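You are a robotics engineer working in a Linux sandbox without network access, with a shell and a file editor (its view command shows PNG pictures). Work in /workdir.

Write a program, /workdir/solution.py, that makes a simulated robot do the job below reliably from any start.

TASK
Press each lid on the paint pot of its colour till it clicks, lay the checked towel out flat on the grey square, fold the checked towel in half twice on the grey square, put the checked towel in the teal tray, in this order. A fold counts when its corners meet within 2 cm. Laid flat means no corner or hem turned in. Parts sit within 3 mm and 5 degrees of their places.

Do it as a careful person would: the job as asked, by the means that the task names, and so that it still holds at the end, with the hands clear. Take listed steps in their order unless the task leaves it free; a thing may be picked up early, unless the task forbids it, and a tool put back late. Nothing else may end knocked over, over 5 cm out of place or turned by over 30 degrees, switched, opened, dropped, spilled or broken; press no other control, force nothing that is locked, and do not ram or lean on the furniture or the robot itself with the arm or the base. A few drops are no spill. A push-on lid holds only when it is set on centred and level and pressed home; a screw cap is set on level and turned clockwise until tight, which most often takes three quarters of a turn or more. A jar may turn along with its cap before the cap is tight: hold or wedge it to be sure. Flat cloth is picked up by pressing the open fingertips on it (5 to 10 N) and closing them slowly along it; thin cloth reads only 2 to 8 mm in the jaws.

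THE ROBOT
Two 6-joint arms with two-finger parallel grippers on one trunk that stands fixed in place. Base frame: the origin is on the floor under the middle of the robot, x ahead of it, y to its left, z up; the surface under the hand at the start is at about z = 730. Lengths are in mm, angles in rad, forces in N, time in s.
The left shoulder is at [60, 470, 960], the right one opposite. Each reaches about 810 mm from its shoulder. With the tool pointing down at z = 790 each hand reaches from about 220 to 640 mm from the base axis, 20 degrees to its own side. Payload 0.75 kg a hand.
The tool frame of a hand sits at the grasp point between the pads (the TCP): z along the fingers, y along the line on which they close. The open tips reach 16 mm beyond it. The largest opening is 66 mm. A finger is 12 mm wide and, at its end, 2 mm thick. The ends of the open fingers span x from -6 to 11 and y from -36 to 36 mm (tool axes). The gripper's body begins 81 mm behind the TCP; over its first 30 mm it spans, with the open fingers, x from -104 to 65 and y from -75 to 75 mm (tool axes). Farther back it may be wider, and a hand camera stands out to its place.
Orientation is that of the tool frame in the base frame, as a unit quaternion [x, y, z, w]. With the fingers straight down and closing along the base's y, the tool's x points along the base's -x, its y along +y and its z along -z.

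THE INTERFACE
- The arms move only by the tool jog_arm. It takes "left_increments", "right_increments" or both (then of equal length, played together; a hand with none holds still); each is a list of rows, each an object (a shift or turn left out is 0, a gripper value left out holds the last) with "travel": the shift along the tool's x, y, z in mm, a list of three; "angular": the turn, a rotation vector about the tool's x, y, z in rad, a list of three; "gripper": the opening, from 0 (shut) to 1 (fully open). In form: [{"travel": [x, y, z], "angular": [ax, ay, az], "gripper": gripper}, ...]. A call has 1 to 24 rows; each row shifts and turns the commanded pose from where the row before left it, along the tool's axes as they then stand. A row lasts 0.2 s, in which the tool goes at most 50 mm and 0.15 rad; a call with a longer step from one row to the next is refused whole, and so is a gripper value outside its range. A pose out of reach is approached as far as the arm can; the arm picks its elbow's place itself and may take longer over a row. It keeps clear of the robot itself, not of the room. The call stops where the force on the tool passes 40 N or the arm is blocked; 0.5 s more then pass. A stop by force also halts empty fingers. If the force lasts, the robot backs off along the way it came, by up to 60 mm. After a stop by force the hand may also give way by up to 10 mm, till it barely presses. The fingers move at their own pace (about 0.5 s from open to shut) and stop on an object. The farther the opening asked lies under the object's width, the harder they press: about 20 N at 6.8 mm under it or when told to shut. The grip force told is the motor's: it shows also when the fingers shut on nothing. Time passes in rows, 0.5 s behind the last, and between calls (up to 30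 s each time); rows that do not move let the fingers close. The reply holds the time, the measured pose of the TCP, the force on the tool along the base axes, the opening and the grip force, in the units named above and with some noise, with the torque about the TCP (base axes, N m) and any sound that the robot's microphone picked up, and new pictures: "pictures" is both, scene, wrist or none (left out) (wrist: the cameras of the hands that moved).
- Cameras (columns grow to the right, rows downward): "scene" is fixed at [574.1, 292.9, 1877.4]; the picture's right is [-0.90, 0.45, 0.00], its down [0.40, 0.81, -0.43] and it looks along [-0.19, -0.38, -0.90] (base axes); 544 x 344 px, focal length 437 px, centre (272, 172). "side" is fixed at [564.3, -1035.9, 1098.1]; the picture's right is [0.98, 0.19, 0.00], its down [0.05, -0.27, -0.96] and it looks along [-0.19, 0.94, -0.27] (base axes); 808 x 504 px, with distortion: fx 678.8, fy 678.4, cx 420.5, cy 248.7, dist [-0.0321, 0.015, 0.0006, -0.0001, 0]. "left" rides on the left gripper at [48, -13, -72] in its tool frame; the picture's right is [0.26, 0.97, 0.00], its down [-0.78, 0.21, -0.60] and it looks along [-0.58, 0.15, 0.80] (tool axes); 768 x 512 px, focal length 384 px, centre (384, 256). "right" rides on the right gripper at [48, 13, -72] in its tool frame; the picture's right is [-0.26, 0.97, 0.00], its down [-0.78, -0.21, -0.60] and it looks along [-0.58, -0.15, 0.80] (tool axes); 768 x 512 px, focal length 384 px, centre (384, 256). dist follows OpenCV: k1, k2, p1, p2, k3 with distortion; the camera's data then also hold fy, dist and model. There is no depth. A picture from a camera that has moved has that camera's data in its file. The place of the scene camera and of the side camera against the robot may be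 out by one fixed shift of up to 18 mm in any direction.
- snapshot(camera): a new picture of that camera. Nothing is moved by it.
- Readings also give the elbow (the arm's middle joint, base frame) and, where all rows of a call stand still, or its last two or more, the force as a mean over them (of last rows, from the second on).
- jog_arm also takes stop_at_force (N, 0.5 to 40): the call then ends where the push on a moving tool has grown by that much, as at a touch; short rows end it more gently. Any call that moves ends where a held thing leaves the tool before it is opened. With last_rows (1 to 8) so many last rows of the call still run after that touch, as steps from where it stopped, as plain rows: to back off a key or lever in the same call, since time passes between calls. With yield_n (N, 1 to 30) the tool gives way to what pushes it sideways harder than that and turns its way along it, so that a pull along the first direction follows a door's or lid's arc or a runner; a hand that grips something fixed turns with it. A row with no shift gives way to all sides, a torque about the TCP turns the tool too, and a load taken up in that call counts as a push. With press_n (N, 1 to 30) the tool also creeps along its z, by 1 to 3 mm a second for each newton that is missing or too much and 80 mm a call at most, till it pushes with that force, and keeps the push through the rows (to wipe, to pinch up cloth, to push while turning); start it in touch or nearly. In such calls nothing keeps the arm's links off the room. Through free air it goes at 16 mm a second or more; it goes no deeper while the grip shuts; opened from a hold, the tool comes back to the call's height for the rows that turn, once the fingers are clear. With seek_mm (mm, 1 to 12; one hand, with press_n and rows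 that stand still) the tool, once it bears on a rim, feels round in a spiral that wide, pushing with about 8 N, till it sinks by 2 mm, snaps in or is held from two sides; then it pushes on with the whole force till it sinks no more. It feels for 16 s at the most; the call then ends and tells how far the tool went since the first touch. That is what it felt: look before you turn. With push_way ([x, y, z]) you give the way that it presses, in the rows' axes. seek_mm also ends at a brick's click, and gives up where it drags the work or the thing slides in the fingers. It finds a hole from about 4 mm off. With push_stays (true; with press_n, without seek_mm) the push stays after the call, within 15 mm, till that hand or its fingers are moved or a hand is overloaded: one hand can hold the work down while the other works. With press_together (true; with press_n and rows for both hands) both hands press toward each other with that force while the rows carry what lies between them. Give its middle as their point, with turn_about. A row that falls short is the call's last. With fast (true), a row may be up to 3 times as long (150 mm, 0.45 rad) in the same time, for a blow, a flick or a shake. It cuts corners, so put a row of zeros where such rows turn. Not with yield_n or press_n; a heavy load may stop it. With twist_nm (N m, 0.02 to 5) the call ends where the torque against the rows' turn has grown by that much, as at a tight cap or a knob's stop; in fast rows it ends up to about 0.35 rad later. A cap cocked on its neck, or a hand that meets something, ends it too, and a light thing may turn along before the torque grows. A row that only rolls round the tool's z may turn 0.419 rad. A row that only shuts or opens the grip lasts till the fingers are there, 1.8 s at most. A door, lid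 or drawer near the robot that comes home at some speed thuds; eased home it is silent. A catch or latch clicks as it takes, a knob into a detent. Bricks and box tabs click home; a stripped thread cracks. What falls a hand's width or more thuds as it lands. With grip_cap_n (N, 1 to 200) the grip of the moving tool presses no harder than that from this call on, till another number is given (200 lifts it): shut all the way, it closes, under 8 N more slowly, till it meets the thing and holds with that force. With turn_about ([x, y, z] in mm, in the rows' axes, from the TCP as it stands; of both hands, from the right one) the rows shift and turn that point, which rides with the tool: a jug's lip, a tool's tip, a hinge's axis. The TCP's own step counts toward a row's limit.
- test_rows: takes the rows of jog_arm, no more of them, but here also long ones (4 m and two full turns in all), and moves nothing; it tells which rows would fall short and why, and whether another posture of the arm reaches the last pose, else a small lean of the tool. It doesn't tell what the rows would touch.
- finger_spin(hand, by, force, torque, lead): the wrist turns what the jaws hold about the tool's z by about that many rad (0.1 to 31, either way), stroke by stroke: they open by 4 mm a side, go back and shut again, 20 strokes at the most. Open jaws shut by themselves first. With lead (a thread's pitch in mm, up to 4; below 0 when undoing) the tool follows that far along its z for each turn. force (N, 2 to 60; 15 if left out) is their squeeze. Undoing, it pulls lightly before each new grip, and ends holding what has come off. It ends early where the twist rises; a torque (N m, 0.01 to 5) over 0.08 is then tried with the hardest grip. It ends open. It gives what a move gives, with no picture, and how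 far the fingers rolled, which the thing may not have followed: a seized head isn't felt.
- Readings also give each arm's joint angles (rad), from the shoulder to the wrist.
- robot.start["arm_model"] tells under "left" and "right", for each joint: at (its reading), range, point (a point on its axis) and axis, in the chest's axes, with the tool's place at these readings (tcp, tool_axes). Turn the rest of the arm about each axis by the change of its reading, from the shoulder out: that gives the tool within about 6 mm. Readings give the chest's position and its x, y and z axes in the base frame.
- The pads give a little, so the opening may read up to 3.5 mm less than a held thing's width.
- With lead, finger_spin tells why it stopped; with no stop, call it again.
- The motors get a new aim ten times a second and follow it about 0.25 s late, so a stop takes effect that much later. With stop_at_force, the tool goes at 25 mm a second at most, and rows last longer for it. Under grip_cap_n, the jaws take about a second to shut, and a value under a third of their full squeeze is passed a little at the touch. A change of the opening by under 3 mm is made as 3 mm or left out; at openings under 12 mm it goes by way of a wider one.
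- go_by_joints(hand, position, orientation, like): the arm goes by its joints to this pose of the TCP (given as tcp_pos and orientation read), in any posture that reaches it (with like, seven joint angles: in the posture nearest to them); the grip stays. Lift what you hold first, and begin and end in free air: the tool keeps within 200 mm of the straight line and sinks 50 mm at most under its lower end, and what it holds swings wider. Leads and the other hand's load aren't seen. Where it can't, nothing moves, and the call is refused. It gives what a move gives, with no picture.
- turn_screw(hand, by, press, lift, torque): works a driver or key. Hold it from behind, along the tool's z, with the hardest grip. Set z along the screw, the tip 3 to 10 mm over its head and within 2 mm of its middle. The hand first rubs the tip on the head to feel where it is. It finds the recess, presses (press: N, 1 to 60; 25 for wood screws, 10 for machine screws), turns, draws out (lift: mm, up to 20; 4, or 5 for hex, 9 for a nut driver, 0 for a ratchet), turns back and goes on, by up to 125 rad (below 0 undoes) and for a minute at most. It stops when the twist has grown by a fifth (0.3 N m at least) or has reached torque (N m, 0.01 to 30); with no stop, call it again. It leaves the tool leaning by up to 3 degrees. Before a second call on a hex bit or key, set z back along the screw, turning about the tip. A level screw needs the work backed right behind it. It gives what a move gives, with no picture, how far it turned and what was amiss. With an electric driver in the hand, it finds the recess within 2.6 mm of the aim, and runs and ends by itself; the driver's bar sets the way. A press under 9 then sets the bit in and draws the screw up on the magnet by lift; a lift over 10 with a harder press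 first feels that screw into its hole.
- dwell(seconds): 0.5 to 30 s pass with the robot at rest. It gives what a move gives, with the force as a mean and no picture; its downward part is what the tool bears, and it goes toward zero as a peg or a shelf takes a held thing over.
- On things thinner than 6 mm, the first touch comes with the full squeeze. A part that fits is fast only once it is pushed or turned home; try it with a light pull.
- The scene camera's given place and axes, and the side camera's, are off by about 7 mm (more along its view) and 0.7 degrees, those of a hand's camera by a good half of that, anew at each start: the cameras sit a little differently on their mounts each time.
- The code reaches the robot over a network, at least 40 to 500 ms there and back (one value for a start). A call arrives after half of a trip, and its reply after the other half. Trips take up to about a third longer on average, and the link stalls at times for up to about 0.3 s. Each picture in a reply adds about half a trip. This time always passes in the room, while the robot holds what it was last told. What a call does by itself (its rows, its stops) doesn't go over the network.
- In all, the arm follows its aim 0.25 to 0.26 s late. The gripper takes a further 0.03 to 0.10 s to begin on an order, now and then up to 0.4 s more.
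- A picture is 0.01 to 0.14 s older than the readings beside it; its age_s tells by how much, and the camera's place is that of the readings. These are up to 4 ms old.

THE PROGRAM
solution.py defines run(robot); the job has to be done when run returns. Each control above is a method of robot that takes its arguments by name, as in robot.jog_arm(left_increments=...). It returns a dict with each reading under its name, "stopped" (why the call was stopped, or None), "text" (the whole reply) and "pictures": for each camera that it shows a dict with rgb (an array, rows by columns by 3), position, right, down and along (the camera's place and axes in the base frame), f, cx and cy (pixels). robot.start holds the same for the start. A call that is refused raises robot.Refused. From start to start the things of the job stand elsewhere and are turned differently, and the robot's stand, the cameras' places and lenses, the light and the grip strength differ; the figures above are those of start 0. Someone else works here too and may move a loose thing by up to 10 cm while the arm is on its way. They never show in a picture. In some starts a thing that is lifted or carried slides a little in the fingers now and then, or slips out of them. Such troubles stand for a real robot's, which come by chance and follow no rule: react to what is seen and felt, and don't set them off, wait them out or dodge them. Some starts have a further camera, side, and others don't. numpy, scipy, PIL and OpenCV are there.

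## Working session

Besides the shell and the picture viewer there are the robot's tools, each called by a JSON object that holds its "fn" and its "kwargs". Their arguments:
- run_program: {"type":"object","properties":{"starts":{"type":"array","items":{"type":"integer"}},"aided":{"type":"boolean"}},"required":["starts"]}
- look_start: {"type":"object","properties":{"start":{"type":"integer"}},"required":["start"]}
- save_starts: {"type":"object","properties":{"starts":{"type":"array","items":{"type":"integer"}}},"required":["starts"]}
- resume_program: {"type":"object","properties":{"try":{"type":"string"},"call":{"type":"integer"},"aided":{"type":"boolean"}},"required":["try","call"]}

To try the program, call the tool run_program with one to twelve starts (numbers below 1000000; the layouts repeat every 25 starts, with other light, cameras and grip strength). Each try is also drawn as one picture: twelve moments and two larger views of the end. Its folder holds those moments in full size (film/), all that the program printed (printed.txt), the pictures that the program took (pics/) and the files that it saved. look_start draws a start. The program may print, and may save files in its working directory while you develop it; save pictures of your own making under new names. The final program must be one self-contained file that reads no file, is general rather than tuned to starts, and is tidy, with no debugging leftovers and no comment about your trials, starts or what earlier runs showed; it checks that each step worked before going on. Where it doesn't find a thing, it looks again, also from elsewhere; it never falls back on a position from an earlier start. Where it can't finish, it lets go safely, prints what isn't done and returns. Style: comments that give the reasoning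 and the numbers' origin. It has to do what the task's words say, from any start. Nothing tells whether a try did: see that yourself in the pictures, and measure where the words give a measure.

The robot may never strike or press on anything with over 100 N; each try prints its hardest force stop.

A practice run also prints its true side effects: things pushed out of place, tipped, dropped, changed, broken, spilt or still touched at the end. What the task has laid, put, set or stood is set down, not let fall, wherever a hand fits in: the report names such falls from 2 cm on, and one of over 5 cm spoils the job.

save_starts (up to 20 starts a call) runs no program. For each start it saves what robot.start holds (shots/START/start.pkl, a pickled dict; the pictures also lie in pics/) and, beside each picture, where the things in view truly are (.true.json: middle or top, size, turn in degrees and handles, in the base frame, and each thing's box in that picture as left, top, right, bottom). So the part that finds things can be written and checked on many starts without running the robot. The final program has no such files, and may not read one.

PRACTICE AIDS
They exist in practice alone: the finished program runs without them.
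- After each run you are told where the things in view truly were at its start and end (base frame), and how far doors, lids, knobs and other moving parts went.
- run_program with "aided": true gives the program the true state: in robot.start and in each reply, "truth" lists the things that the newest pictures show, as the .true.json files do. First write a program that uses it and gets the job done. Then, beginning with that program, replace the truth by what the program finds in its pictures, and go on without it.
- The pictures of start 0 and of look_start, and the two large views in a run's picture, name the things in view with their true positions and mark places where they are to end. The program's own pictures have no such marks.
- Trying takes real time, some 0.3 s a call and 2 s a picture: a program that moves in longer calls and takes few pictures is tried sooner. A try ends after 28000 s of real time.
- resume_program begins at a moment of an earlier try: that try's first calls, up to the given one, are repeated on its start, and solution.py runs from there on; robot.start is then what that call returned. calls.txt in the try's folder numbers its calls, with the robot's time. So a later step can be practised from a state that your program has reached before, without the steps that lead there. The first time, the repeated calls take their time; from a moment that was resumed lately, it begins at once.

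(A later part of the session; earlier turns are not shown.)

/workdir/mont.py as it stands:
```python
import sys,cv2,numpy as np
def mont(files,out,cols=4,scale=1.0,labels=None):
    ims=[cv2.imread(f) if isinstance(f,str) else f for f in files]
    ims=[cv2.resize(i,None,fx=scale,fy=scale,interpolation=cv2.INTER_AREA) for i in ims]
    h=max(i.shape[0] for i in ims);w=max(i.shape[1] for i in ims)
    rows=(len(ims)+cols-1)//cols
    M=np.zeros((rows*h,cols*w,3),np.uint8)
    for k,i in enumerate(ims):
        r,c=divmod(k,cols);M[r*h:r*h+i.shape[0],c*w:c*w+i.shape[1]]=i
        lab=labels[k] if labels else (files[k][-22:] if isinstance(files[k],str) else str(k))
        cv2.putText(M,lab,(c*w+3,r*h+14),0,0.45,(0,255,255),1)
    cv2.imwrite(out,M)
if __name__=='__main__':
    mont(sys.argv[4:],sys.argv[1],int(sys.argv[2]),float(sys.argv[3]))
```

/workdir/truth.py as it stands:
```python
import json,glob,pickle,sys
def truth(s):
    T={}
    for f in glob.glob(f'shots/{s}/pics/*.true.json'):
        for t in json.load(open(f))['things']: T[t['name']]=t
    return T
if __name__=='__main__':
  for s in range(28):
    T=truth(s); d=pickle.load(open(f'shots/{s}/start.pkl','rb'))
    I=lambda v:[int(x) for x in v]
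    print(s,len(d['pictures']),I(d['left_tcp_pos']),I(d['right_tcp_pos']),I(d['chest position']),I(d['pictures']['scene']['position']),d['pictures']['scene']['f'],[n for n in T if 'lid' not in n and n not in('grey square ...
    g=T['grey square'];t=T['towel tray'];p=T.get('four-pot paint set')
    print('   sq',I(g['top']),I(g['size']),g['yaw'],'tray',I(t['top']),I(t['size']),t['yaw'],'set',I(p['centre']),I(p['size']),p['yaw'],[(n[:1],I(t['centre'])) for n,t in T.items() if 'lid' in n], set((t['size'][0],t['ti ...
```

```bash
cd /workdir && cat src/f_clothsee.py src/f_tray.py dev/devlog.py mk.py summ.sh
```

```text
# ---------------------------------------------------------------- seeing the towel

TOWEL = vec(275.0, 395.0)
CLOTH_Z = TABLE + 2  # the top of one layer
CELL = 1.5  # of the towel's map


def stripes_in(rgb, white):
    """The towel's red checks: more red than green, but as much blue as green, unlike wood or paint."""
    red, green, blue = np.moveaxis(np.log((rgb + 2) / white), -1, 0)
    return (red - green > 0.1) & (abs(green - blue) < 0.3 * (red - green) + 0.06) & (red > -1.5)


def disc(radius):
    size = 2 * int(round(radius / CELL)) + 1
    return cv2.getStructuringElement(cv2.MORPH_ELLIPSE, (size, size))


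def morph(mask, operation, radius):
    return cv2.morphologyEx(mask.astype(np.uint8), operation, disc(radius)) > 0


Tip = namedtuple("Tip", "point inward angle")  # a convex corner of the outline


class Outline:
    """The towel's outline on the counter: what is cloth in all the views that show it."""

    def __init__(self, views, corner):
        self.low, high = corner + (-70, -470), corner + SQUARE + (15, 15)
        self.cells = View.cells(self.low, high, CELL, CLOTH_Z)
        place = self.cells[..., :2] - corner
        self.on_square = np.all((place > 5) & (place < SQUARE - 5), 2)
        self.seen, self.stripes, bare = (np.zeros(self.on_square.shape, bool) for _ in range(3))
        self.views = views
        for view in views:
            view.classes = view.classes or self.classify(view)
            cloth, stripes, seen = view.classes
            self.seen |= seen
            self.stripes |= stripes
            bare |= seen & ~cloth
        labels, count = ndimage.label(morph(self.seen & ~bare, cv2.MORPH_OPEN, 3))
        red = np.bincount(labels[self.stripes], minlength=count + 2)[1:]
        self.found = red.max() * CELL ** 2 > 300
        self.mask = ndimage.binary_fill_holes(labels == 1 + red.argmax()) & self.found
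        self.area = self.mask.sum() * CELL ** 2
        self.points = self.cells[self.mask][:, :2]
        self.edge = self.trace_edge() if self.found else np.zeros((0, 2))

    def classify(self, view):
        """Which cells a view shows as cloth, as stripe, and at all.

        The towel's white is warmer than the square's grey by 0.2 in log(red / blue), in
        shadow too. From the white counter it hardly differs: there the stripes must tell.
        """
        rgb = view.sample(cv2.GaussianBlur(view.rgb.astype(np.float32), (0, 0), 0.7), self.cells) + 2
        rays = self.cells - view.position
        seen = (view.sample(view.free, self.cells) > 0.99) & (-rays[..., 2] > 0.5 * np.linalg.norm(rays, axis=2))
        stripes = morph(stripes_in(rgb, view.white) & seen, cv2.MORPH_OPEN, 1.5)
        checks = morph(stripes, cv2.MORPH_CLOSE, 24)
        between = checks & ~morph(stripes, cv2.MORPH_DILATE, 3) & seen
        if between.sum() < 30:
            return stripes, stripes, seen
        warmth, level = np.log(rgb[..., 0] / rgb[..., 2]), rgb[..., 0]
        warm = (warmth > np.median(warmth[between]) - 0.1) & (level > 0.3 * np.median(level[between]))
        near = morph(checks, cv2.MORPH_DILATE, 45)
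        return np.where(self.on_square, warm & near, morph(checks, cv2.MORPH_DILATE, 5)) & seen, stripes, seen

    def trace_edge(self):
        """The outline as points 1 mm apart, anticlockwise."""
        contours, _ = cv2.findContours(self.mask.astype(np.uint8), cv2.RETR_EXTERNAL, cv2.CHAIN_APPROX_NONE)
        edge = self.low + CELL * max(contours, key=len)[:, 0, ::-1]
        edge = ndimage.gaussian_filter1d(edge, 1.5, axis=0, mode="wrap")
        length = np.r_[0, np.cumsum(np.linalg.norm(np.diff(edge, axis=0), axis=1))]
        edge = np.column_stack([np.interp(np.arange(0, length[-1]), length, edge[:, k]) for k in (0, 1)])
        return edge if cv2.contourArea(edge.astype(np.float32), True) > 0 else edge[::-1]

    def value(self, image, points):
        index = np.round((np.asarray(points)[..., :2] - self.low) / CELL).astype(int)
        index = np.clip(index, 0, np.array(image.shape) - 1)
        return image[index[..., 0], index[..., 1]]

    def beyond(self, ignore):
        """A point just past the longest stretch where the towel runs out of the views, or None.

        Stretches near the points to ignore are left out.
        """
        unseen = morph(~self.seen, cv2.MORPH_OPEN, 3)
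        border = self.mask & morph(unseen, cv2.MORPH_DILATE, 7)
        for point in ignore:
            border &= np.linalg.norm(self.cells[..., :2] - point[:2], axis=2) > 150
        labels, count = ndimage.label(border)
        if not count:
            return None
        longest = labels == 1 + np.bincount(labels.ravel())[1:].argmax()
        return self.cells[morph(longest, cv2.MORPH_DILATE, 90) & unseen][:, :2].mean(0)

    def tips(self, span=35):
        """The outline's convex corners, where they are in full view."""
        if len(self.edge) < 4 * span:
            return []
        back, ahead = (np.roll(self.edge, k, 0) - self.edge for k in (span, -span))
        first = np.degrees(np.arctan2(ahead[:, 1], ahead[:, 0]))
        angle = (np.degrees(np.arctan2(back[:, 1], back[:, 0])) - first) % 360
        sharpest = (angle == ndimage.minimum_filter1d(angle, span, mode="wrap")) & (angle < 140)
        clear = morph(self.seen, cv2.MORPH_ERODE, 6)
        return [Tip(self.edge[k], heading(first[k] + angle[k] / 2), angle[k])
                for k in np.flatnonzero(sharpest) if self.value(clear, self.edge[k])]

    @cached_property
    def weave(self):
        """For each cell the stripes' direction, taken four times so that warp and weft agree, as a complex number."""
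        total = np.zeros(self.mask.shape, complex)
        for view in self.views:
            rgb = view.sample(view.rgb, self.cells) + 2
            redness = np.log(rgb[..., 0] / rgb[..., 1])
            slope = sum(k * ndimage.gaussian_filter(redness, 1.3, order=order) for k, order in ((1, (1, 0)), (1j, (0, 1))))
            total += slope ** 4 / (abs(slope) ** 2 + 1e-9) * morph(self.mask & view.classes[2], cv2.MORPH_ERODE, 4)
        total = ndimage.gaussian_filter(total, 9 / CELL)
        return total / (abs(total) + 1e-9) * self.mask

    def aligned(self, start, way, lengths, offsets):
        """How well the stripes run along way in a band to its left: 1 if they do, 0 if 22 degrees off or bare."""
        band = start + lengths[:, None, None] * way + offsets[:, None] * across(way)
        return np.clip((self.value(self.weave, band) * complex(*way) ** -4).real, 0, 1).mean(1)

    def cornerness(self, tip):
        """From 0 to 1: a true corner is square and has the stripes along both its sides; that of a fold seldom has."""
        sides = [self.aligned(tip.point, heading(bearing(tip.inward) + side * 45), np.arange(15, 70, 5.0),
                              -side * vec(10, 20)).mean() for side in (-1, 1)]
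        return np.mean(sides) * np.exp(-((tip.angle - 95) / 35) ** 2)

    def notch(self, tip, side):
        """The first hollow corner of the outline on one side of a tip, or None."""
        first = np.linalg.norm(self.edge - tip.point, axis=1).argmin()
        path = self.edge[(first + side * np.arange(220)) % len(self.edge)]
        steps = path[15:] - path[:-15]
        angles = np.degrees(np.arctan2(steps[:, 1], steps[:, 0]))
        bend = -side * wrap(angles[15:] - angles[:-15])
        return path[15 + bend.argmax()] if bend.max() > 45 else None

    def hems(self):
        """Pairs of tips that a long hem may join with nothing lying across it, as (score, first, second).

        The cloth lies to the left of the way from the first to the second. A hem is either part of the
        outline all along, or it leaves the outline at a notch and, as its stripes tell, runs on over another flap.
        """
        found = []
        for first, second in permutations(self.tips(), 2):
            length, way = norm(second.point - first.point), unit(second.point - first.point)
            angles = wrap(bearing(first.inward) - bearing(way)), wrap(bearing(-way) - bearing(second.inward))
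            if not (290 < length < TOWEL[1] + 25 and all(-5 < angle < 85 for angle in angles)):
                continue
            lengths = np.linspace(30, length - 30, 30)
            bare = ~self.value(self.mask, first.point + np.outer(lengths, way) - 22 * across(way))
            score = self.aligned(first.point, way, lengths, vec(15, 25, 35, 45)).mean() * bare.mean() ** 2
            for ear, other, side in ((first, second, 1), (second, first, -1)):
                notch = self.notch(ear, side)
                if notch is not None and unit(notch - ear.point) @ unit(other.point - ear.point) > 0.9:
                    on_top = self.aligned(notch, unit(notch - ear.point), np.arange(25, 80, 5.0), side * vec(12, 20, 28))
                    score = max(score, (0.6 + 0.3 * self.cornerness(ear)) * on_top.mean())
            found.append((score, first, second))
        return found

    def quadrangle(self):
        """Four lines fitted to the outline: their corners, and how far the outline strays from corners and lines.

        The corners run anticlockwise and begin with a long side.
        """
        corners = cv2.boxPoints(cv2.minAreaRect(self.edge.astype(np.float32))).astype(float)
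        if cv2.contourArea(corners.astype(np.float32), True) < 0:
            corners = corners[::-1]
        if norm(corners[1] - corners[0]) < norm(corners[2] - corners[1]):
            corners = np.roll(corners, 1, 0)
        sides = np.roll(corners, -1, 0) - corners
        nearest = np.argmin([(self.edge - c) @ across(unit(side)) for c, side in zip(corners, sides)], 0)
        normals, offsets, wave = [], [], 0.0
        for k, (corner, side) in enumerate(zip(corners, sides)):
            share = (self.edge - corner) @ side / (side @ side)
            points = self.edge[(nearest == k) & (abs(share - 0.5) < 0.5 - 25 / norm(side))]
            if len(points) < 10:
                return corners, np.inf, np.inf
            line = cv2.fitLine(points.astype(np.float32), cv2.DIST_L1, 0, 0.01, 0.01).ravel()
            normals.append(across(line[:2]))
            offsets.append(normals[-1] @ line[2:])
            wave = max(wave, abs(points @ normals[-1] - offsets[-1]).max())
        corners = np.array([np.linalg.lstsq([normals[k - 1], normals[k]], [offsets[k - 1], offsets[k]])[0] for k in range(4)])
        return corners, max(np.linalg.norm(self.edge - corner, axis=1).min() for corner in corners), wave
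# ---------------------------------------------------------------- seeing the tray

TRAY, TRAY_RIM, TRAY_FLOOR = vec(215.0, 280.0), 25.0, 4.0  # its size, and heights over the counter


def find_tray(view, corner):
    """The tray's middle and the direction of its length, or None; corner is the square's as this view has it.

    The rim's rectangle is placed to take in most teal and least else, so part of the tray may be hidden.
    """
    cell, low = 3.0, corner + (-60, -560)
    rgb, seen = view.from_above(low, corner + (SILL - 20, SQUARE[1]), cell, TABLE + TRAY_RIM - 5)  # the sill hides more
    hue, chroma = hue_chroma(rgb, view.white)
    teal = (abs(wrap(hue - 190)) < 16) & (chroma > 0.3 * (rgb / view.white).max(2)) & seen
    votes = (teal - 0.5 * (seen & ~teal)).astype(np.float32)
    offsets = cell * (np.indices((121, 121)).transpose(1, 2, 0) - 60)
    best = 0.25 * TRAY.prod() / cell ** 2, None
    for angle in range(0, 180, 2):
        way = heading(angle)
        inside = (abs(offsets @ way) < TRAY[1] / 2) & (abs(offsets @ across(way)) < TRAY[0] / 2)
        score = cv2.filter2D(votes, -1, inside.astype(np.float32), borderType=cv2.BORDER_CONSTANT)
        if score.max() > best[0]:
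            best = score.max(), (low + cell * vec(*np.unravel_index(score.argmax(), score.shape)), way)
    return best[1]

import pickle, time, sys
np.set_printoptions(precision=1,suppress=True,linewidth=220)
_f=open('log.txt','w'); LOG=[]; _N=[0]; _T=[time.time()]
def say(*a): print(*a,file=_f,flush=True)
def trace(rig,rows,reply,options):
    _N[0]+=1; fr=sys._getframe(2); names=[]
    while fr and len(names)<3:
        if fr.f_code.co_name not in('jog','move','<module>'): names.append(fr.f_code.co_name)
        if fr.f_code.co_name=='run': break
        fr=fr.f_back
    for arm in rows:
        tip,R=arm.pose()
        say('#%d'%_N[0],'/'.join(names[::-1]),arm.name[0],'t=%.0f/%.0f'%(reply['time_s'],time.time()-_T[0]),tip,'roll %.1f lean %.0f'%(np.degrees(np.arcsin(R[2,1])),np.degrees(np.arccos(min(1,-R[2,2])))),'F',arm.force.round().astype(int),'w',arm.width,arm.squeeze,('STOP '+reply['stopped'].split(':',1)[-1][:44] if reply['stopped'] else ''),*[l[:170] for l in reply['text'].split('\n') if ('sound' in l or 'short' in l or 'click' in l or 'heard' in l)])
    if reply.get('truth'): rig.truth={t['name']:t for t in reply['truth']} if not hasattr(rig,'truth') else {**rig.truth,**{t['name']:t for t in reply['truth']}}
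_view=Arm.view; _V=[0]
def view(self,picture,other):
    v=_view(self,picture,other); _V[0]+=1
    with open('v%03d_%s.pkl'%(_N[0],self.name),'wb') as f:
        pickle.dump(dict(jpg=None,position=v.position,axes=v.axes,tip=v.tip,hand_axes=v.hand_axes,width=self.width,reading=v.reading,read_position=picture['position'],free=np.packbits(v.free),corner=_RIG[0].corner,truth=getattr(_RIG[0],'truth',None),png=cv2.imencode('.png',v.rgb[...,::-1])[1]),f)
    return v
Arm.view=view
_RIG=[None]; _init=Rig.__init__; _ov=Rig.overview
def init(self,robot):
    _init(self,robot); _RIG[0]=self
    if robot.start.get('truth'): self.truth={t['name']:t for t in robot.start['truth']}
Rig.__init__=init
def truth_towel(rig,note=''):
    if not hasattr(rig,'truth'): return
    r=rig.robot.snapshot(camera='scene'); _N[0]+=1
    rig.truth={**getattr(rig,'truth',{}),**{t['name']:t for t in r['truth']}}; t=rig.truth['checked towel']
    C=np.array(t['own_corners'])+at(rig.corner+SQUARE/2-rig.truth['grey square']['top'][:2],0); say('#%d'%_N[0],'TOWEL',note,(C-at(rig.corner,730)).astype(int).tolist(),t['lies_open'],t['top_z'],'edges',np.linalg.norm(C-np.roll(C,-1,0),axis=1))
    return C
def save_state(rig):
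    say('STATE',_N[0],repr(dict(corner=rig.corner.round(2).tolist(),scene=rig.scene_corner.tolist(),left=rig.left.error.round(5).tolist(),right=rig.right.error.round(5).tolist())))
def load_state(rig,s):
    rig.corner=np.array(s['corner']);rig.scene_corner=np.array(s.get('scene',s['corner']));rig.left.error=np.array(s['left']);rig.right.error=np.array(s['right'])
def show_outline(o,views,crop=True,name=''):
    img=np.zeros(o.mask.shape+(3,),np.float32); best=np.zeros(o.mask.shape)
    for v in views:
        seen=v.sample(v.free,o.cells)>0.99; q=seen/np.linalg.norm(o.cells-v.position,axis=2)
        m=q>best; img[m]=v.sample(v.rgb,o.cells)[m]; best=np.maximum(best,q)
    img=cv2.resize(img[...,::-1].astype(np.uint8),None,fx=2,fy=2)
    px=lambda p:tuple(((np.asarray(p)[:2]-o.low)/CELL*2+0.5)[::-1].astype(int).tolist())
    for p in o.edge[::3]: cv2.circle(img,px(p),0,(0,255,0),-1)
    for t in o.tips(): cv2.line(img,px(t.point),px(t.point+30*t.inward),(255,0,0),2); cv2.putText(img,'%d'%(100*o.cornerness(t)),px(t.point-18*t.inward),0,0.6,(0,0,255),2)
    for sc,a,b in o.hems():
        if sc>0.25: cv2.line(img,px(a.point),px(b.point),(0,200,255),1); cv2.putText(img,'%d'%(100*sc),px((a.point+b.point)/2+20*across(unit(b.point-a.point))),0,0.7,(200,0,0),2)
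    if crop and o.found:
        a=px(o.points.min(0)-30);b=px(o.points.max(0)+30); img=img[max(0,a[1]):b[1],max(0,a[0]):b[0]]
    img=img.copy(); cv2.putText(img,name,(3,18),0,0.7,(0,255,255),2)
    return img
def debug(o,views):
    cv2.imwrite('o%03d.png'%_N[0],show_outline(o,views))
    say('OUTLINE',_N[0],int(o.area),[((t[0]-_RIG[0].corner).astype(int).tolist(),int(100*o.cornerness(t))) for t in o.tips()])
import sys,glob,pickle,re
args=sys.argv[1:]; extra=''
if '--from' in args:
    i=args.index('--from'); run=args[i+1]; del args[i:i+2]
    s=int(run.split('start')[1])%25
    d=pickle.load(open(f'/workdir/shots/{s}/start.pkl','rb'))
    st=[l for l in open(f'/workdir/runs/{run}/log.txt') if l.startswith('STATE')][0].split(' ',2)[2]
    extra=f"\nMODEL={d['arm_model']!r}\nSTATE={st}\ndef resumed(robot):\n    robot.start['arm_model']=MODEL; robot.start['chest position']=[0,0,960]\n    rig=Rig(robot); load_state(rig,STATE); save_state(rig); return rig\n"
parts=[open(p).read() for p in sorted(glob.glob('/workdir/src/*.py'))]
parts+= [open('/workdir/dev/devlog.py').read(),extra]+[open(p).read() for p in args]
s='\n'.join(parts); compile(s,'s','exec'); open('/workdir/solution.py','w').write(s)
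#!/bin/bash
# summ.sh RUN pattern
for d in runs/$1_start*; do echo "== ${d#runs/}"; grep -E "${2:-TOWEL [a-z]|PINCH|STOP|short|TAUT}" $d/log.txt | sed -e 's/edges.*//' -e 's/\(\.[0-9]\)[0-9]\{2,\}/\1/g' -e 's/TOWEL//' -e 's/, /,/g'| cut -c1-${3:-130}; done
```

```bash
cd /workdir && cat src/e_lids.py src/d_lidsee.py lib.py outl.py
```

```text
# ---------------------------------------------------------------- putting the lids on

SEATED = RIM_Z + 4.5  # the top of a lid that is home
LENS = vec(48, 0, -88)  # the hand camera from the fingertips, in tool axes
# Where the right hand looks for lids and pots: x and y from the square's corner, height, yaw.
LOOKOUTS = [(230, -230, 300, -80), (230, -370, 300, -80), (120, -300, 280, 0), (280, -300, 280, 0),
            (230, -80, 300, -80), (280, -100, 280, 0), (100, -330, 200, -40), (280, -400, 200, 60)]


class Lids:
    """The right hand puts the four lids on."""

    def __init__(self, rig, towel):
        self.rig, self.arm, self.towel = rig, rig.right, towel
        self.area = rig.corner + (-25, -490), rig.corner + (WALL, 30)  # the counter right of the square
        self.lids, self.pots, self.closed = {}, {}, []

    def run(self):
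        for colour in PAINTS:
            for _ in range(6):
                if self.fetch(colour) and self.set_on(colour):
                    break
                self.put_back()
            else:
                raise Unfinished("the %s lid is not on its pot" % colour)
            self.closed.append(colour)

    def look(self):
        view = self.rig.look(self.arm)
        self.pots.update(find_pots(view, self.area))
        return view

    def survey(self, colour):
        """Look around until this colour's lid and pot are both known."""
        for x, y, height, yaw in LOOKOUTS:
            if colour in self.lids and colour in self.pots:
                break
            self.rig.travel(self.arm, *self.arm.reaching(at(self.rig.corner + (x, y), TABLE + height), yaw))
            view = self.look()
            for other in PAINTS:
                top = None if other in self.closed else find_lid(view, other, self.area, self.pots.get(other))
                if top is not None:
                    self.lids[other] = top
        say('survey', self.lids, self.pots)
        return colour in self.lids and colour in self.pots

    def grasp_axes(self, top, pot, clutter=lambda yaw: 0.0):
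        """The most upright hand that has room at a lid and reaches its pot; both tips stay level."""
        tip, options = at(top, TABLE + 4), []
        needed = self.arm.lean_for(pot, stretch=EASY_STRETCH)
        for off in range(-165, 166, 15):
            yaw = self.arm.bearing(top) + off
            for lean in range(-35, 36, 7):
                hull = tip + HULL @ tool(yaw, lean).T
                bumps = sum(norm(point[:2] - other[:2]) < 40 for point in hull[hull[:, 2] < SEATED + 8]
                            for other in self.pots.values())
                cost = abs(off) / 15 + 2 * abs(lean) + 4 * max(0, needed - abs(lean)) + clutter(yaw) + 100 * bumps
                options.append((cost, tool(yaw, lean)))
        return self.rig.best_axes(self.arm, tip, options)

    def surroundings(self, view, colour, top):
        """A cost for each yaw of what lies where the fingers would come down, and whether the towel is in the way."""
        cells = view.cells(top - 70, top + 70, 1.0, TABLE + 5)
        rgb, seen = view.sample(view.rgb, cells), view.sample(view.free, cells) > 0.99
        own = view.sample(paint_strength(view, colour), cells) > 0.3
        own = ndimage.binary_dilation(own & (np.linalg.norm(cells - top, axis=2) < 30), iterations=4)
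        things = (hue_chroma(rgb, view.white)[1] > 0.14) & seen & ~own
        cloth = ndimage.binary_opening(stripes_in(rgb, view.white) & seen & ~own, iterations=2)
        things[0, 0] = cloth[0, 0] = True  # so that a distance is defined on a bare counter too
        # White cloth reaches up to 20 mm past the last stripe.
        to_things, to_cloth = ndimage.distance_transform_edt(~things), ndimage.distance_transform_edt(~cloth) - 20

        def gap(distance, yaw):
            return min(distance[tuple((70 + side * 26 * across(heading(yaw))).astype(int))] for side in (-1, 1))

        def clutter(yaw):
            return 4 * max(0.0, 20 - min(gap(to_things, yaw), gap(to_cloth, yaw)))

        face = top + np.concatenate([radius * circle(24) for radius in (7, 11, 14)])
        hidden = np.mean(view.sample(paint_strength(view, colour), face) < 0.6) > 0.06
        return clutter, hidden or max(gap(to_cloth, yaw) for yaw in range(0, 180, 15)) < 5

    def fetch(self, colour):
        """Pick a lid up, looking once more from just above it: things get moved."""
        rig, arm = self.rig, self.arm
        if not self.survey(colour):
            self.towel.take_to_square()  # it may hide the lid
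            return False
        top = self.lids.pop(colour)
        axes = self.grasp_axes(top, self.pots[colour])
        for attempt in range(3):
            rig.travel(arm, at(top, TABLE + 4) - 48 * axes[:, 2], axes, width=50)
            view = self.look()
            found = find_lid(view, colour, (top[:2] - 120, top[:2] + 120), self.pots[colour])
            say('lid', colour, top, found)
            if found is None:
                return False
            moved, top = norm(found - top), found
            if moved > 15:
                axes = self.grasp_axes(top, self.pots[colour])
                continue
            clutter, covered = self.surroundings(view, colour, top)
            if covered and self.towel.take_to_square():
                return False
            better = self.grasp_axes(top, self.pots[colour], clutter)
            if attempt == 2 or norm(rotvec(axes.T @ better)) < 0.1:
                break
            axes = better
        else:
            return False
        grasp = at(top, TABLE + 3.5 + 6 * abs(axes[2, 0]))  # a leaning tip's corner lies lower
        for back in (20, 9, 0):
            if rig.move({arm: (grasp - back * axes[:, 2], axes)}, step=10, stop_at_force=14)["stopped"]:
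                return False
        rig.grip([arm], 0, grip_cap_n=200)
        tip, axes = arm.pose()
        # The lid's top centre and its upward axis, in tool axes; the jaws centre it along y.
        self.held, self.held_up = axes.T @ (top - tip) * (1, 0, 1), axes.T @ UP
        self.source = tip, axes
        return self.holding()

    def holding(self):
        return abs(self.arm.width - 2 * LID_RADIUS + 1) < 2.5 and self.arm.squeeze > 5

    def put_back(self):
        """After a failure: a lid still in the fingers goes back where it lay."""
        rig, arm = self.rig, self.arm
        if self.holding():
            tip, axes = self.source
            rig.travel(arm, tip - 45 * axes[:, 2], axes)
            rig.move({arm: (tip, axes)}, step=8, stop_at_force=10)
        rig.grip([arm], 50)

    def above_pot(self, colour):
        """Take the lid to where its pot shows past it; gives the rim's centre and the hand's axes, or None."""
        rig, arm = self.rig, self.arm
        for _ in range(4):
            pot = self.pots.pop(colour)
            options = []
            for off in range(-165, 166, 15):  # turned about the upright only, the lid stays level
                axes = turn(UP * np.radians(arm.bearing(pot) + off + 90 - bearing(self.source[1][:2, 1])))
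                axes = axes @ self.source[1]
                options.append((abs(off) / 15, axes @ turn(np.cross(self.held_up, axes.T @ UP))))
            axes = rig.best_axes(arm, at(pot, SEATED - 7), options)
            # The pot goes on the camera's line of sight that passes just outside the held lid.
            lens, sight = axes @ LENS, axes @ (vec(-14, 0, 40) - LENS)
            tip = pot - lens + sight * (40 + lens[2]) / sight[2]
            rig.travel(arm, tip, axes, height=SEATED + 40, step=35)
            view = self.look()
            if not self.holding():
                self.pots.setdefault(colour, pot)
                return None
            if colour in self.pots and norm(self.pots[colour] - pot) < 12:
                # A lid may have slid in the fingers on the way.
                level = np.array([np.cross(view.hand_axes[:, 1], view.hand_axes @ self.held_up)])
                top, share = fit_lid(view, colour, view.tip + view.hand_axes @ self.held,
                                     view.hand_axes @ self.held_up, level)
                say('pot', pot, self.pots[colour], 'held', self.held, view.hand_axes.T @ (top - view.tip), share)
                if share > 0.25:
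                    self.held = view.hand_axes.T @ (top - view.tip)
                return self.pots[colour], axes
            self.lids[colour] = None
            found = self.survey(colour)
            del self.lids[colour]
            if not found:
                return None
        return None

    def set_on(self, colour):
        """Lower the lid over the rim, press till it clicks, let go and look."""
        rig, arm = self.rig, self.arm
        snaps = rig.snaps
        for _ in range(3):
            found = self.above_pot(colour)
            if found is None:
                return False
            pot, axes = found
            home = at(pot, SEATED) - axes @ self.held
            rig.move({arm: (home + 26 * UP, axes)}, step=10)
            for height in (17, 11, 8):  # the lid's edge meets the rim 6 mm over home
                rig.move({arm: (home + height * UP + at(arm.tip - home, 0) * 0.3, axes)}, step=6)
            rig.move({arm: (home - 6 * UP + at(arm.tip - home, 0) * 0.3, axes)}, step=2.5, stop_at_force=6)
            say('touch', arm.tip - home)
            if abs(arm.tip[2] - home[2]) < 3.5 or rig.snaps > snaps:
                break
        else:
            return False  # it kept landing on the rim
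        self.press(snaps, (7, 12, 17))
        rig.move({arm: (arm.tip + 2 * UP, axes)})
        rig.grip([arm], 46)
        for attempt in range(3):
            rig.move({arm: (at(pot, SEATED) - 42 * axes[:, 2], axes)}, step=20, width=46)
            view = self.look()
            top, share = fit_lid(view, colour, at(pot, SEATED))
            say('on pot', top - pot, share, rig.snaps - snaps)
            if colour in find_pots(view, (pot[:2] - 30, pot[:2] + 30)) or share < 0.5 or norm((top - pot)[:2]) > 12:
                return False
            if rig.snaps > snaps:
                return True
            if attempt < 2:  # it slid in the fingers before it clicked: press on its top
                rig.move({arm: (top + 12 * UP, axes)}, step=10, width=10)
                rig.move({arm: (top - 10 * UP, axes)}, step=3, stop_at_force=5)
                self.press(snaps, (10, 16, 22, 28))
        return False

    def press(self, snaps, forces):
        """Press by steps, since a large step overshoots, and no harder than the click needs."""
        for force in forces:
            if self.rig.snaps == snaps:
                self.rig.press(self.arm, [{}] * 6, force)

# ---------------------------------------------------------------- seeing lids and pots

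LID_RADIUS, LID_HEIGHT = 17.0, 11.0
RIM_RADIUS, RIM_Z, POT_PITCH = 13.5, 771.0, 54.0  # the middle of a pot's white rim; the pots' spacing
# Hue, and the least chroma as a share of white, in the order in which the pots stand.
# Glare pales a lid but keeps both. Wood has the orange's hue with a chroma of 0.3.
PAINTS = {"blue": (221, 0.17), "yellow": (49, 0.22), "purple": (265, 0.13), "orange": (23, 0.38)}


def circle(count):
    angles = np.linspace(0, 360, count, endpoint=False)
    return np.column_stack([*heading(angles), 0 * angles])


def hue_chroma(rgb, white):
    hsv = cv2.cvtColor(np.atleast_3d(rgb / white).astype(np.float32), cv2.COLOR_RGB2HSV)
    return hsv[..., 0], hsv[..., 1] * hsv[..., 2]


def paint_strength(view, colour):
    """Each pixel's chroma where it has this paint's hue; 1 is the least that a lid has."""
    hue, chroma = hue_chroma(cv2.GaussianBlur(view.rgb.astype(np.float32), (0, 0), 0.8), view.white)
    own_hue, least = PAINTS[colour]
    return chroma / least * np.clip((17 - abs(wrap(hue - own_hue))) / 6, 0, 1)


def fit_lid(view, colour, top, up=UP, loose=np.eye(3)[:2]):
    """Refine a lid's top centre on its outline, moving it along the loose directions only.

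    Also gives the share of the outline that was found.
    """
    strength = np.sqrt(paint_strength(view, colour) + 0.5)  # the root lets a dim side count like a bright top
    outward = circle(72) @ turn(np.cross(UP, up)).T
    for reach in (7.0, 4.0, 2.0, 1.5):
        rim = top + LID_RADIUS * outward
        # Where the side faces the camera, the outline is the lid's lower edge.
        rim -= LID_HEIGHT * np.outer(np.sum(outward * (view.position - rim), 1) > 0, up)
        steps = np.arange(-reach - 1, reach + 1.01, 0.125)
        probes = rim[:, None] + steps[:, None] * outward[:, None]
        profile, free = view.sample(strength, probes), view.sample(view.free, probes) > 0.99
        drop = (profile[:, :-16] - profile[:, 16:] + profile[:, 4:-12] - profile[:, 12:-4]) / 2
        drop *= free[:, :-16] & free[:, 16:]
        best = drop.argmax(1)
        found = (drop.max(1) > 0.15) & (best > 0) & (best < drop.shape[1] - 1)
        if found.sum() < 10:
            return top, 0.0
        rays = (rim - view.position)[found]
        # How far the outline moves outward for a shift of the lid.
        gain = outward[found] - np.outer(np.sum(outward[found] * rays, 1) / (rays @ up), up)
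        gain, offset = gain @ loose.T, steps[best[found] + 8]
        shift = least_squares(lambda x: np.r_[gain @ x - offset, 0.1 * x], np.zeros(len(loose)),
                              loss="cauchy", f_scale=reach / 3).x
        top = top + shift @ loose
    return top, np.sum(abs(gain @ shift - offset) < 1.2) / len(outward)


def find_lid(view, colour, area, pot):
    """The top centre of the lid of this colour on the counter, between the area's corners; or None."""
    cells = view.cells(*area, 2.0, TABLE + LID_HEIGHT)
    mask = (view.sample(paint_strength(view, colour), cells) > 1) & (view.sample(view.free, cells) > 0.99)
    labels, count = ndimage.label(mask)
    best, best_share = None, 0.3  # the towel may hide more than half of a lid
    for k in 1 + np.flatnonzero(np.bincount(labels.ravel(), minlength=count + 1)[1:] > 60):
        top = cells[labels == k].mean(0)
        if pot is not None and min(norm(view.on_plane(view.project(top), z) - pot[:2]) for z in (750, 760, 770)) < 18:
            continue
        top, share = fit_lid(view, colour, top)
        if share > best_share:
            best, best_share = top, share
    return best


def rim_likeness(view, centres):
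    """How much of a white rim, brighter than what lies inside and outside it, shows around each centre."""
    pale = np.log((view.rgb / view.white).min(2) + 0.1).astype(np.float32)
    free = view.free.astype(np.float32)
    inside, outside = 0.0, 0.0
    for way in circle(24):
        inner, rim, outer = (view.sample(pale, centres + (RIM_RADIUS + d) * way) for d in (-2.3, 0, 2.3))
        seen = (view.sample(free, centres + RIM_RADIUS * way) > 0.99) / 24
        inside = inside + seen * np.clip((rim - inner) / 0.4, -0.5, 1)
        outside = outside + seen * np.clip((rim - outer) / 0.15, -0.5, 1)
    return np.sqrt(np.maximum(inside, 0) * np.maximum(outside, 0))


def find_pots(view, area):
    """The rim centres of the open pots between the area's corners, by the colour of their paint."""
    centres = view.cells(*area, 1.0, RIM_Z)
    score = rim_likeness(view, centres)
    pots = {}
    for peak in centres[(score == ndimage.maximum_filter(score, 25)) & (score > 0.55)]:
        paint = view.sample(view.rgb, peak + 6 * circle(12)).mean(1, keepdims=True)
        hue, chroma = (value.item() for value in hue_chroma(paint, view.white))
        near = view.cells(peak - 1.5, peak + 1.5, 0.1, RIM_Z)
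        fine = ndimage.gaussian_filter(rim_likeness(view, near), 3)
        for colour, (own_hue, least) in PAINTS.items():
            if abs(wrap(hue - own_hue)) < 14 and chroma > least / 2:
                pots[colour] = near[np.unravel_index(fine.argmax(), fine.shape)]
    return pots

import glob,pickle,os,numpy as np,cv2
for _p in sorted(glob.glob('/workdir/src/*.py')): exec(compile(open(_p).read(),_p,'exec'))
np.set_printoptions(precision=1,suppress=True,linewidth=220)
say=print
def trace(*a): pass
from mont import mont
from truth import truth
def start(s): return pickle.load(open(f'/workdir/shots/{s}/start.pkl','rb'))
def loadview(f):
    d=pickle.load(open(f,'rb'));rgb=cv2.imdecode(d['png'],1)[...,::-1].copy()
    v=View(dict(rgb=rgb,f=383.7,cx=384,cy=256,position=d['position'],right=d['axes'][:,0],down=d['axes'][:,1],along=d['axes'][:,2]))
    v.free=np.unpackbits(d['free']).reshape(rgb.shape[:2])>0
    for k in('tip','hand_axes','width','reading','corner','truth'): setattr(v,k,d[k])
    return v
exec(open('/workdir/dev/show.py').read())

def outlines(run,key=None,nth=0):
    """(name, Outline) for each outline of a run, or the nth after each log line with key."""
    import re
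    for d in sorted(glob.glob(f'/workdir/runs/{run}*')):
        if not os.path.exists(d+'/log.txt'): continue
        vs={int(re.search(r'v(\d+)_',f).group(1)):f for f in glob.glob(d+'/v*.pkl')}; looks=[]; want=-1 if key else 0
        for l in open(d+'/log.txt'):
            if key and re.search(key,l): want=nth
            if '/look ' in l:
                n=int(l.split()[0][1:]); looks=looks+[n] if 'view_of' in l else []
            if l.startswith('OUTLINE'):
                if want==0:
                    views=[loadview(vs[n]) for n in looks if n in vs]
                    if views: o=Outline(views,views[0].corner); o.corner=views[0].corner; yield d[14:]+':'+l.split()[1],o
                if key: want-=1
                looks=[]
def sheet(ims,cols,f='/workdir/tmp/m.png',scale=1):
    ims=[cv2.resize(i,None,fx=scale,fy=scale,interpolation=cv2.INTER_AREA) for i in ims]; rows=[]
    for k in range(0,len(ims),cols):
        h=max(i.shape[0] for i in ims[k:k+cols]); rows.append(np.hstack([np.pad(i,((0,h-i.shape[0]),(0,4),(0,0))) for i in ims[k:k+cols]]))
    w=max(r.shape[1] for r in rows); cv2.imwrite(f,np.vstack([np.pad(r,((0,2),(0,w-r.shape[1]),(0,0))) for r in rows]))
import sys,glob,subprocess
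run,key=sys.argv[1],sys.argv[2]; fs=[]
for d in sorted(glob.glob(f'/workdir/runs/{run}_start*')):
    want=False
    for l in open(d+'/log.txt'):
        if key in l: want=True
        if l.startswith('OUTLINE') and want: fs.append(f'{d[9:]}/o{int(l.split()[1]):03d}.png'); want=False
subprocess.run(['python3','mont.py','tmp/m.png',sys.argv[3],sys.argv[4]]+fs)
```

{"fn": "run_program", "kwargs": {"starts": [0,1,3,5], "aided": true}}

```text
start 0: the program ran to its end; ended at 1214 s after 584 calls; force stops 0; side effects: none; picture: runs/027_start0/film.png
truly, at the start (base frame, mm): four-pot paint set middle [411.0, -517.0, 750.0], turned -90.0 degrees; blue paint lid middle [272.0, -402.0, 735.0], turned -98.0 degrees; yellow paint lid middle [425.0, -298.0, 735.0], turned 15.0 degrees; purple paint lid middle [397.0, -446.0, 735.0], turned -85.0 degrees; orange paint lid middle [451.0, -447.0, 735.0], turned 83.0 degrees; checked towel middle [320.0, -221.0, 747.0], its own corners [[232.0, -80.0, 749.0], [248.0, -161.0, 731.0], [428.0, -328.0, 731.0], [377.0, -182.0, 746.0]], 28% lying open; grey square top [430.0, 195.0, 730.0], turned -90.0 degrees; towel tray top [572.0, -260.0, 734.0], turned -90.0 degrees; teal tray middle [572.0, -260.0, 742.0], turned -90.0 degrees
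truly, at the end (base frame, mm): four-pot paint set middle [411.0, -517.0, 750.0], turned -90.0 degrees; blue paint lid middle [272.0, -402.0, 735.0], turned -98.0 degrees; yellow paint lid middle [425.0, -298.0, 735.0], turned 15.0 degrees; purple paint lid middle [397.0, -446.0, 735.0], turned -85.0 degrees; orange paint lid middle [451.0, -447.0, 735.0], turned 83.0 degrees; checked towel middle [474.0, -155.0, 741.0], its own corners [[676.0, -158.0, 735.0], [582.0, -340.0, 735.0], [401.0, -5.0, 731.0], [392.0, -100.0, 731.0]], 56% lying open; grey square top [430.0, 195.0, 730.0], turned -90.0 degrees; towel tray top [572.0, -260.0, 734.0], turned -90.0 degrees; teal tray middle [572.0, -260.0, 742.0], turned -90.0 degrees; yellow t-shirt middle [397.0, 599.0, 782.0], its own corners (two of the hem, then the upper outer ends) [[494.0, 630.0, 779.0], [491.0, 566.0, 785.0], [425.0, 544.0, 780.0], [418.0, 655.0, 780.0]], the middle of its top edge [496.0, 600.0, 777.0], 27% lying open; folded yellow t-shirt middle [415.0, 593.0, 760.0], turned -89.0 degrees; folded yellow t-shirt middle [410.0, 597.0, 740.0], turned -91.0 degrees; second window handle middle [729.0, -44.0, 1327.0], turned to 0.0 degrees (shut 0.0, open 90.0)
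truly, parts that move: second window handle turns from 0 (shut) to 90 (open) degrees: 0 at the start, 0 to 0 on the way, 0 at the end

start 1: the program ran to its end; ended at 1021 s after 562 calls; force stops 0; side effects: none; picture: runs/027_start1/film.png
truly, at the start (base frame, mm): four-pot paint set middle [391.0, -479.0, 750.0], turned -90.0 degrees; blue paint lid middle [469.0, -233.0, 735.0], turned 13.0 degrees; yellow paint lid middle [595.0, -445.0, 735.0], turned 146.0 degrees; purple paint lid middle [307.0, -344.0, 735.0], turned -155.0 degrees; orange paint lid middle [468.0, -413.0, 735.0], turned -115.0 degrees; checked towel middle [331.0, -221.0, 753.0], its own corners [[260.0, -90.0, 731.0], [276.0, -141.0, 735.0], [401.0, -334.0, 735.0], [346.0, -191.0, 767.0]], 23% lying open; grey square top [480.0, 195.0, 730.0], turned -90.0 degrees; towel tray top [622.0, -260.0, 734.0], turned -90.0 degrees; teal tray middle [622.0, -260.0, 742.0], turned -90.0 degrees
truly, at the end (base frame, mm): four-pot paint set middle [391.0, -479.0, 750.0], turned -90.0 degrees; blue paint lid middle [469.0, -233.0, 735.0], turned 13.0 degrees; yellow paint lid middle [595.0, -445.0, 735.0], turned 146.0 degrees; purple paint lid middle [307.0, -344.0, 735.0], turned -155.0 degrees; orange paint lid middle [468.0, -413.0, 735.0], turned -115.0 degrees; checked towel middle [433.0, 142.0, 733.0], its own corners [[339.0, 346.0, 731.0], [575.0, 329.0, 731.0], [553.0, -60.0, 731.0], [351.0, -42.0, 731.0]], 89% lying open; grey square top [480.0, 195.0, 730.0], turned -90.0 degrees; towel tray top [622.0, -260.0, 734.0], turned -90.0 degrees; teal tray middle [622.0, -260.0, 742.0], turned -90.0 degrees
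truly, parts that move: second window handle turns from 0 (shut) to 90 (open) degrees: 0 at the start, 0 to 0 on the way, 0 at the end

start 3: the program ran to its end; ended at 1186 s after 598 calls; force stops 0; side effects: none; picture: runs/027_start3/film.png
truly, at the start (base frame, mm): four-pot paint set middle [448.0, -371.0, 750.0], turned -88.0 degrees; blue paint lid middle [410.0, -449.0, 735.0], turned -44.0 degrees; yellow paint lid middle [282.0, -402.0, 735.0], turned 35.0 degrees; purple paint lid middle [263.0, -271.0, 735.0], turned -177.0 degrees; orange paint lid middle [469.0, -273.0, 735.0], turned -80.0 degrees; checked towel middle [346.0, -118.0, 747.0], its own corners [[270.0, 24.0, 749.0], [266.0, -66.0, 731.0], [480.0, -183.0, 731.0], [465.0, -134.0, 733.0]], 24% lying open; grey square top [480.0, 295.0, 730.0], turned -90.0 degrees; towel tray top [622.0, -160.0, 734.0], turned -90.0 degrees; teal tray middle [622.0, -160.0, 742.0], turned -90.0 degrees
truly, at the end (base frame, mm): four-pot paint set middle [448.0, -371.0, 750.0], turned -88.0 degrees; blue paint lid middle [410.0, -449.0, 735.0], turned -44.0 degrees; yellow paint lid middle [282.0, -402.0, 735.0], turned 35.0 degrees; purple paint lid middle [263.0, -271.0, 735.0], turned -177.0 degrees; orange paint lid middle [469.0, -273.0, 735.0], turned -80.0 degrees; checked towel middle [442.0, 242.0, 732.0], its own corners [[315.0, 443.0, 731.0], [576.0, 421.0, 742.0], [560.0, 41.0, 732.0], [301.0, 59.0, 731.0]], 95% lying open; grey square top [480.0, 295.0, 730.0], turned -90.0 degrees; towel tray top [622.0, -163.0, 734.0], turned -89.0 degrees; teal tray middle [622.0, -163.0, 742.0], turned -89.0 degrees

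start 5: the program ran to its end; ended at 530 s after 293 calls; force stops 1, the hardest at 40 N; side effects: brush towel is still touched; picture: runs/027_start5/film.png
truly, at the start (base frame, mm): four-pot paint set middle [348.0, -509.0, 750.0], turned -90.0 degrees; blue paint lid middle [296.0, -439.0, 735.0], turned 49.0 degrees; yellow paint lid middle [639.0, -464.0, 735.0], turned -133.0 degrees; purple paint lid middle [258.0, -296.0, 735.0], turned -173.0 degrees; orange paint lid middle [450.0, -329.0, 735.0], turned -91.0 degrees; checked towel middle [313.0, -244.0, 750.0], its own corners [[232.0, -110.0, 737.0], [254.0, -179.0, 731.0], [419.0, -340.0, 731.0], [367.0, -208.0, 773.0]], 24% lying open; grey square top [480.0, 195.0, 730.0], turned -90.0 degrees; towel tray top [622.0, -260.0, 734.0], turned -90.0 degrees
truly, at the end (base frame, mm): four-pot paint set middle [348.0, -509.0, 750.0], turned -90.0 degrees; blue paint lid middle [296.0, -439.0, 735.0], turned 49.0 degrees; yellow paint lid middle [639.0, -464.0, 735.0], turned -133.0 degrees; purple paint lid middle [250.0, -291.0, 735.0], turned -152.0 degrees; orange paint lid middle [450.0, -329.0, 735.0], turned -91.0 degrees; checked towel middle [615.0, -266.0, 748.0], its own corners [[689.0, -221.0, 735.0], [654.0, -285.0, 737.0], [606.0, -269.0, 735.0], [608.0, -195.0, 735.0]], 23% lying open; grey square top [480.0, 195.0, 730.0], turned -90.0 degrees; towel tray top [622.0, -260.0, 734.0], turned -90.0 degrees; teal tray middle [622.0, -260.0, 742.0], turned -90.0 degrees; yellow t-shirt middle [447.0, 599.0, 782.0], its own corners (two of the hem, then the upper outer ends) [[544.0, 630.0, 779.0], [541.0, 565.0, 785.0], [475.0, 543.0, 780.0], [469.0, 655.0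, 780.0]], the middle of its top edge [546.0, 600.0, 777.0], 27% lying open; folded yellow t-shirt middle [465.0, 593.0, 760.0], turned -89.0 degrees; folded yellow t-shirt middle [460.0, 597.0, 740.0], turned -91.0 degrees
truly, parts that move: second window handle turns from 0 (shut) to 90 (open) degrees: 0 at the start, 0 to 0 on the way, 0 at the end
```

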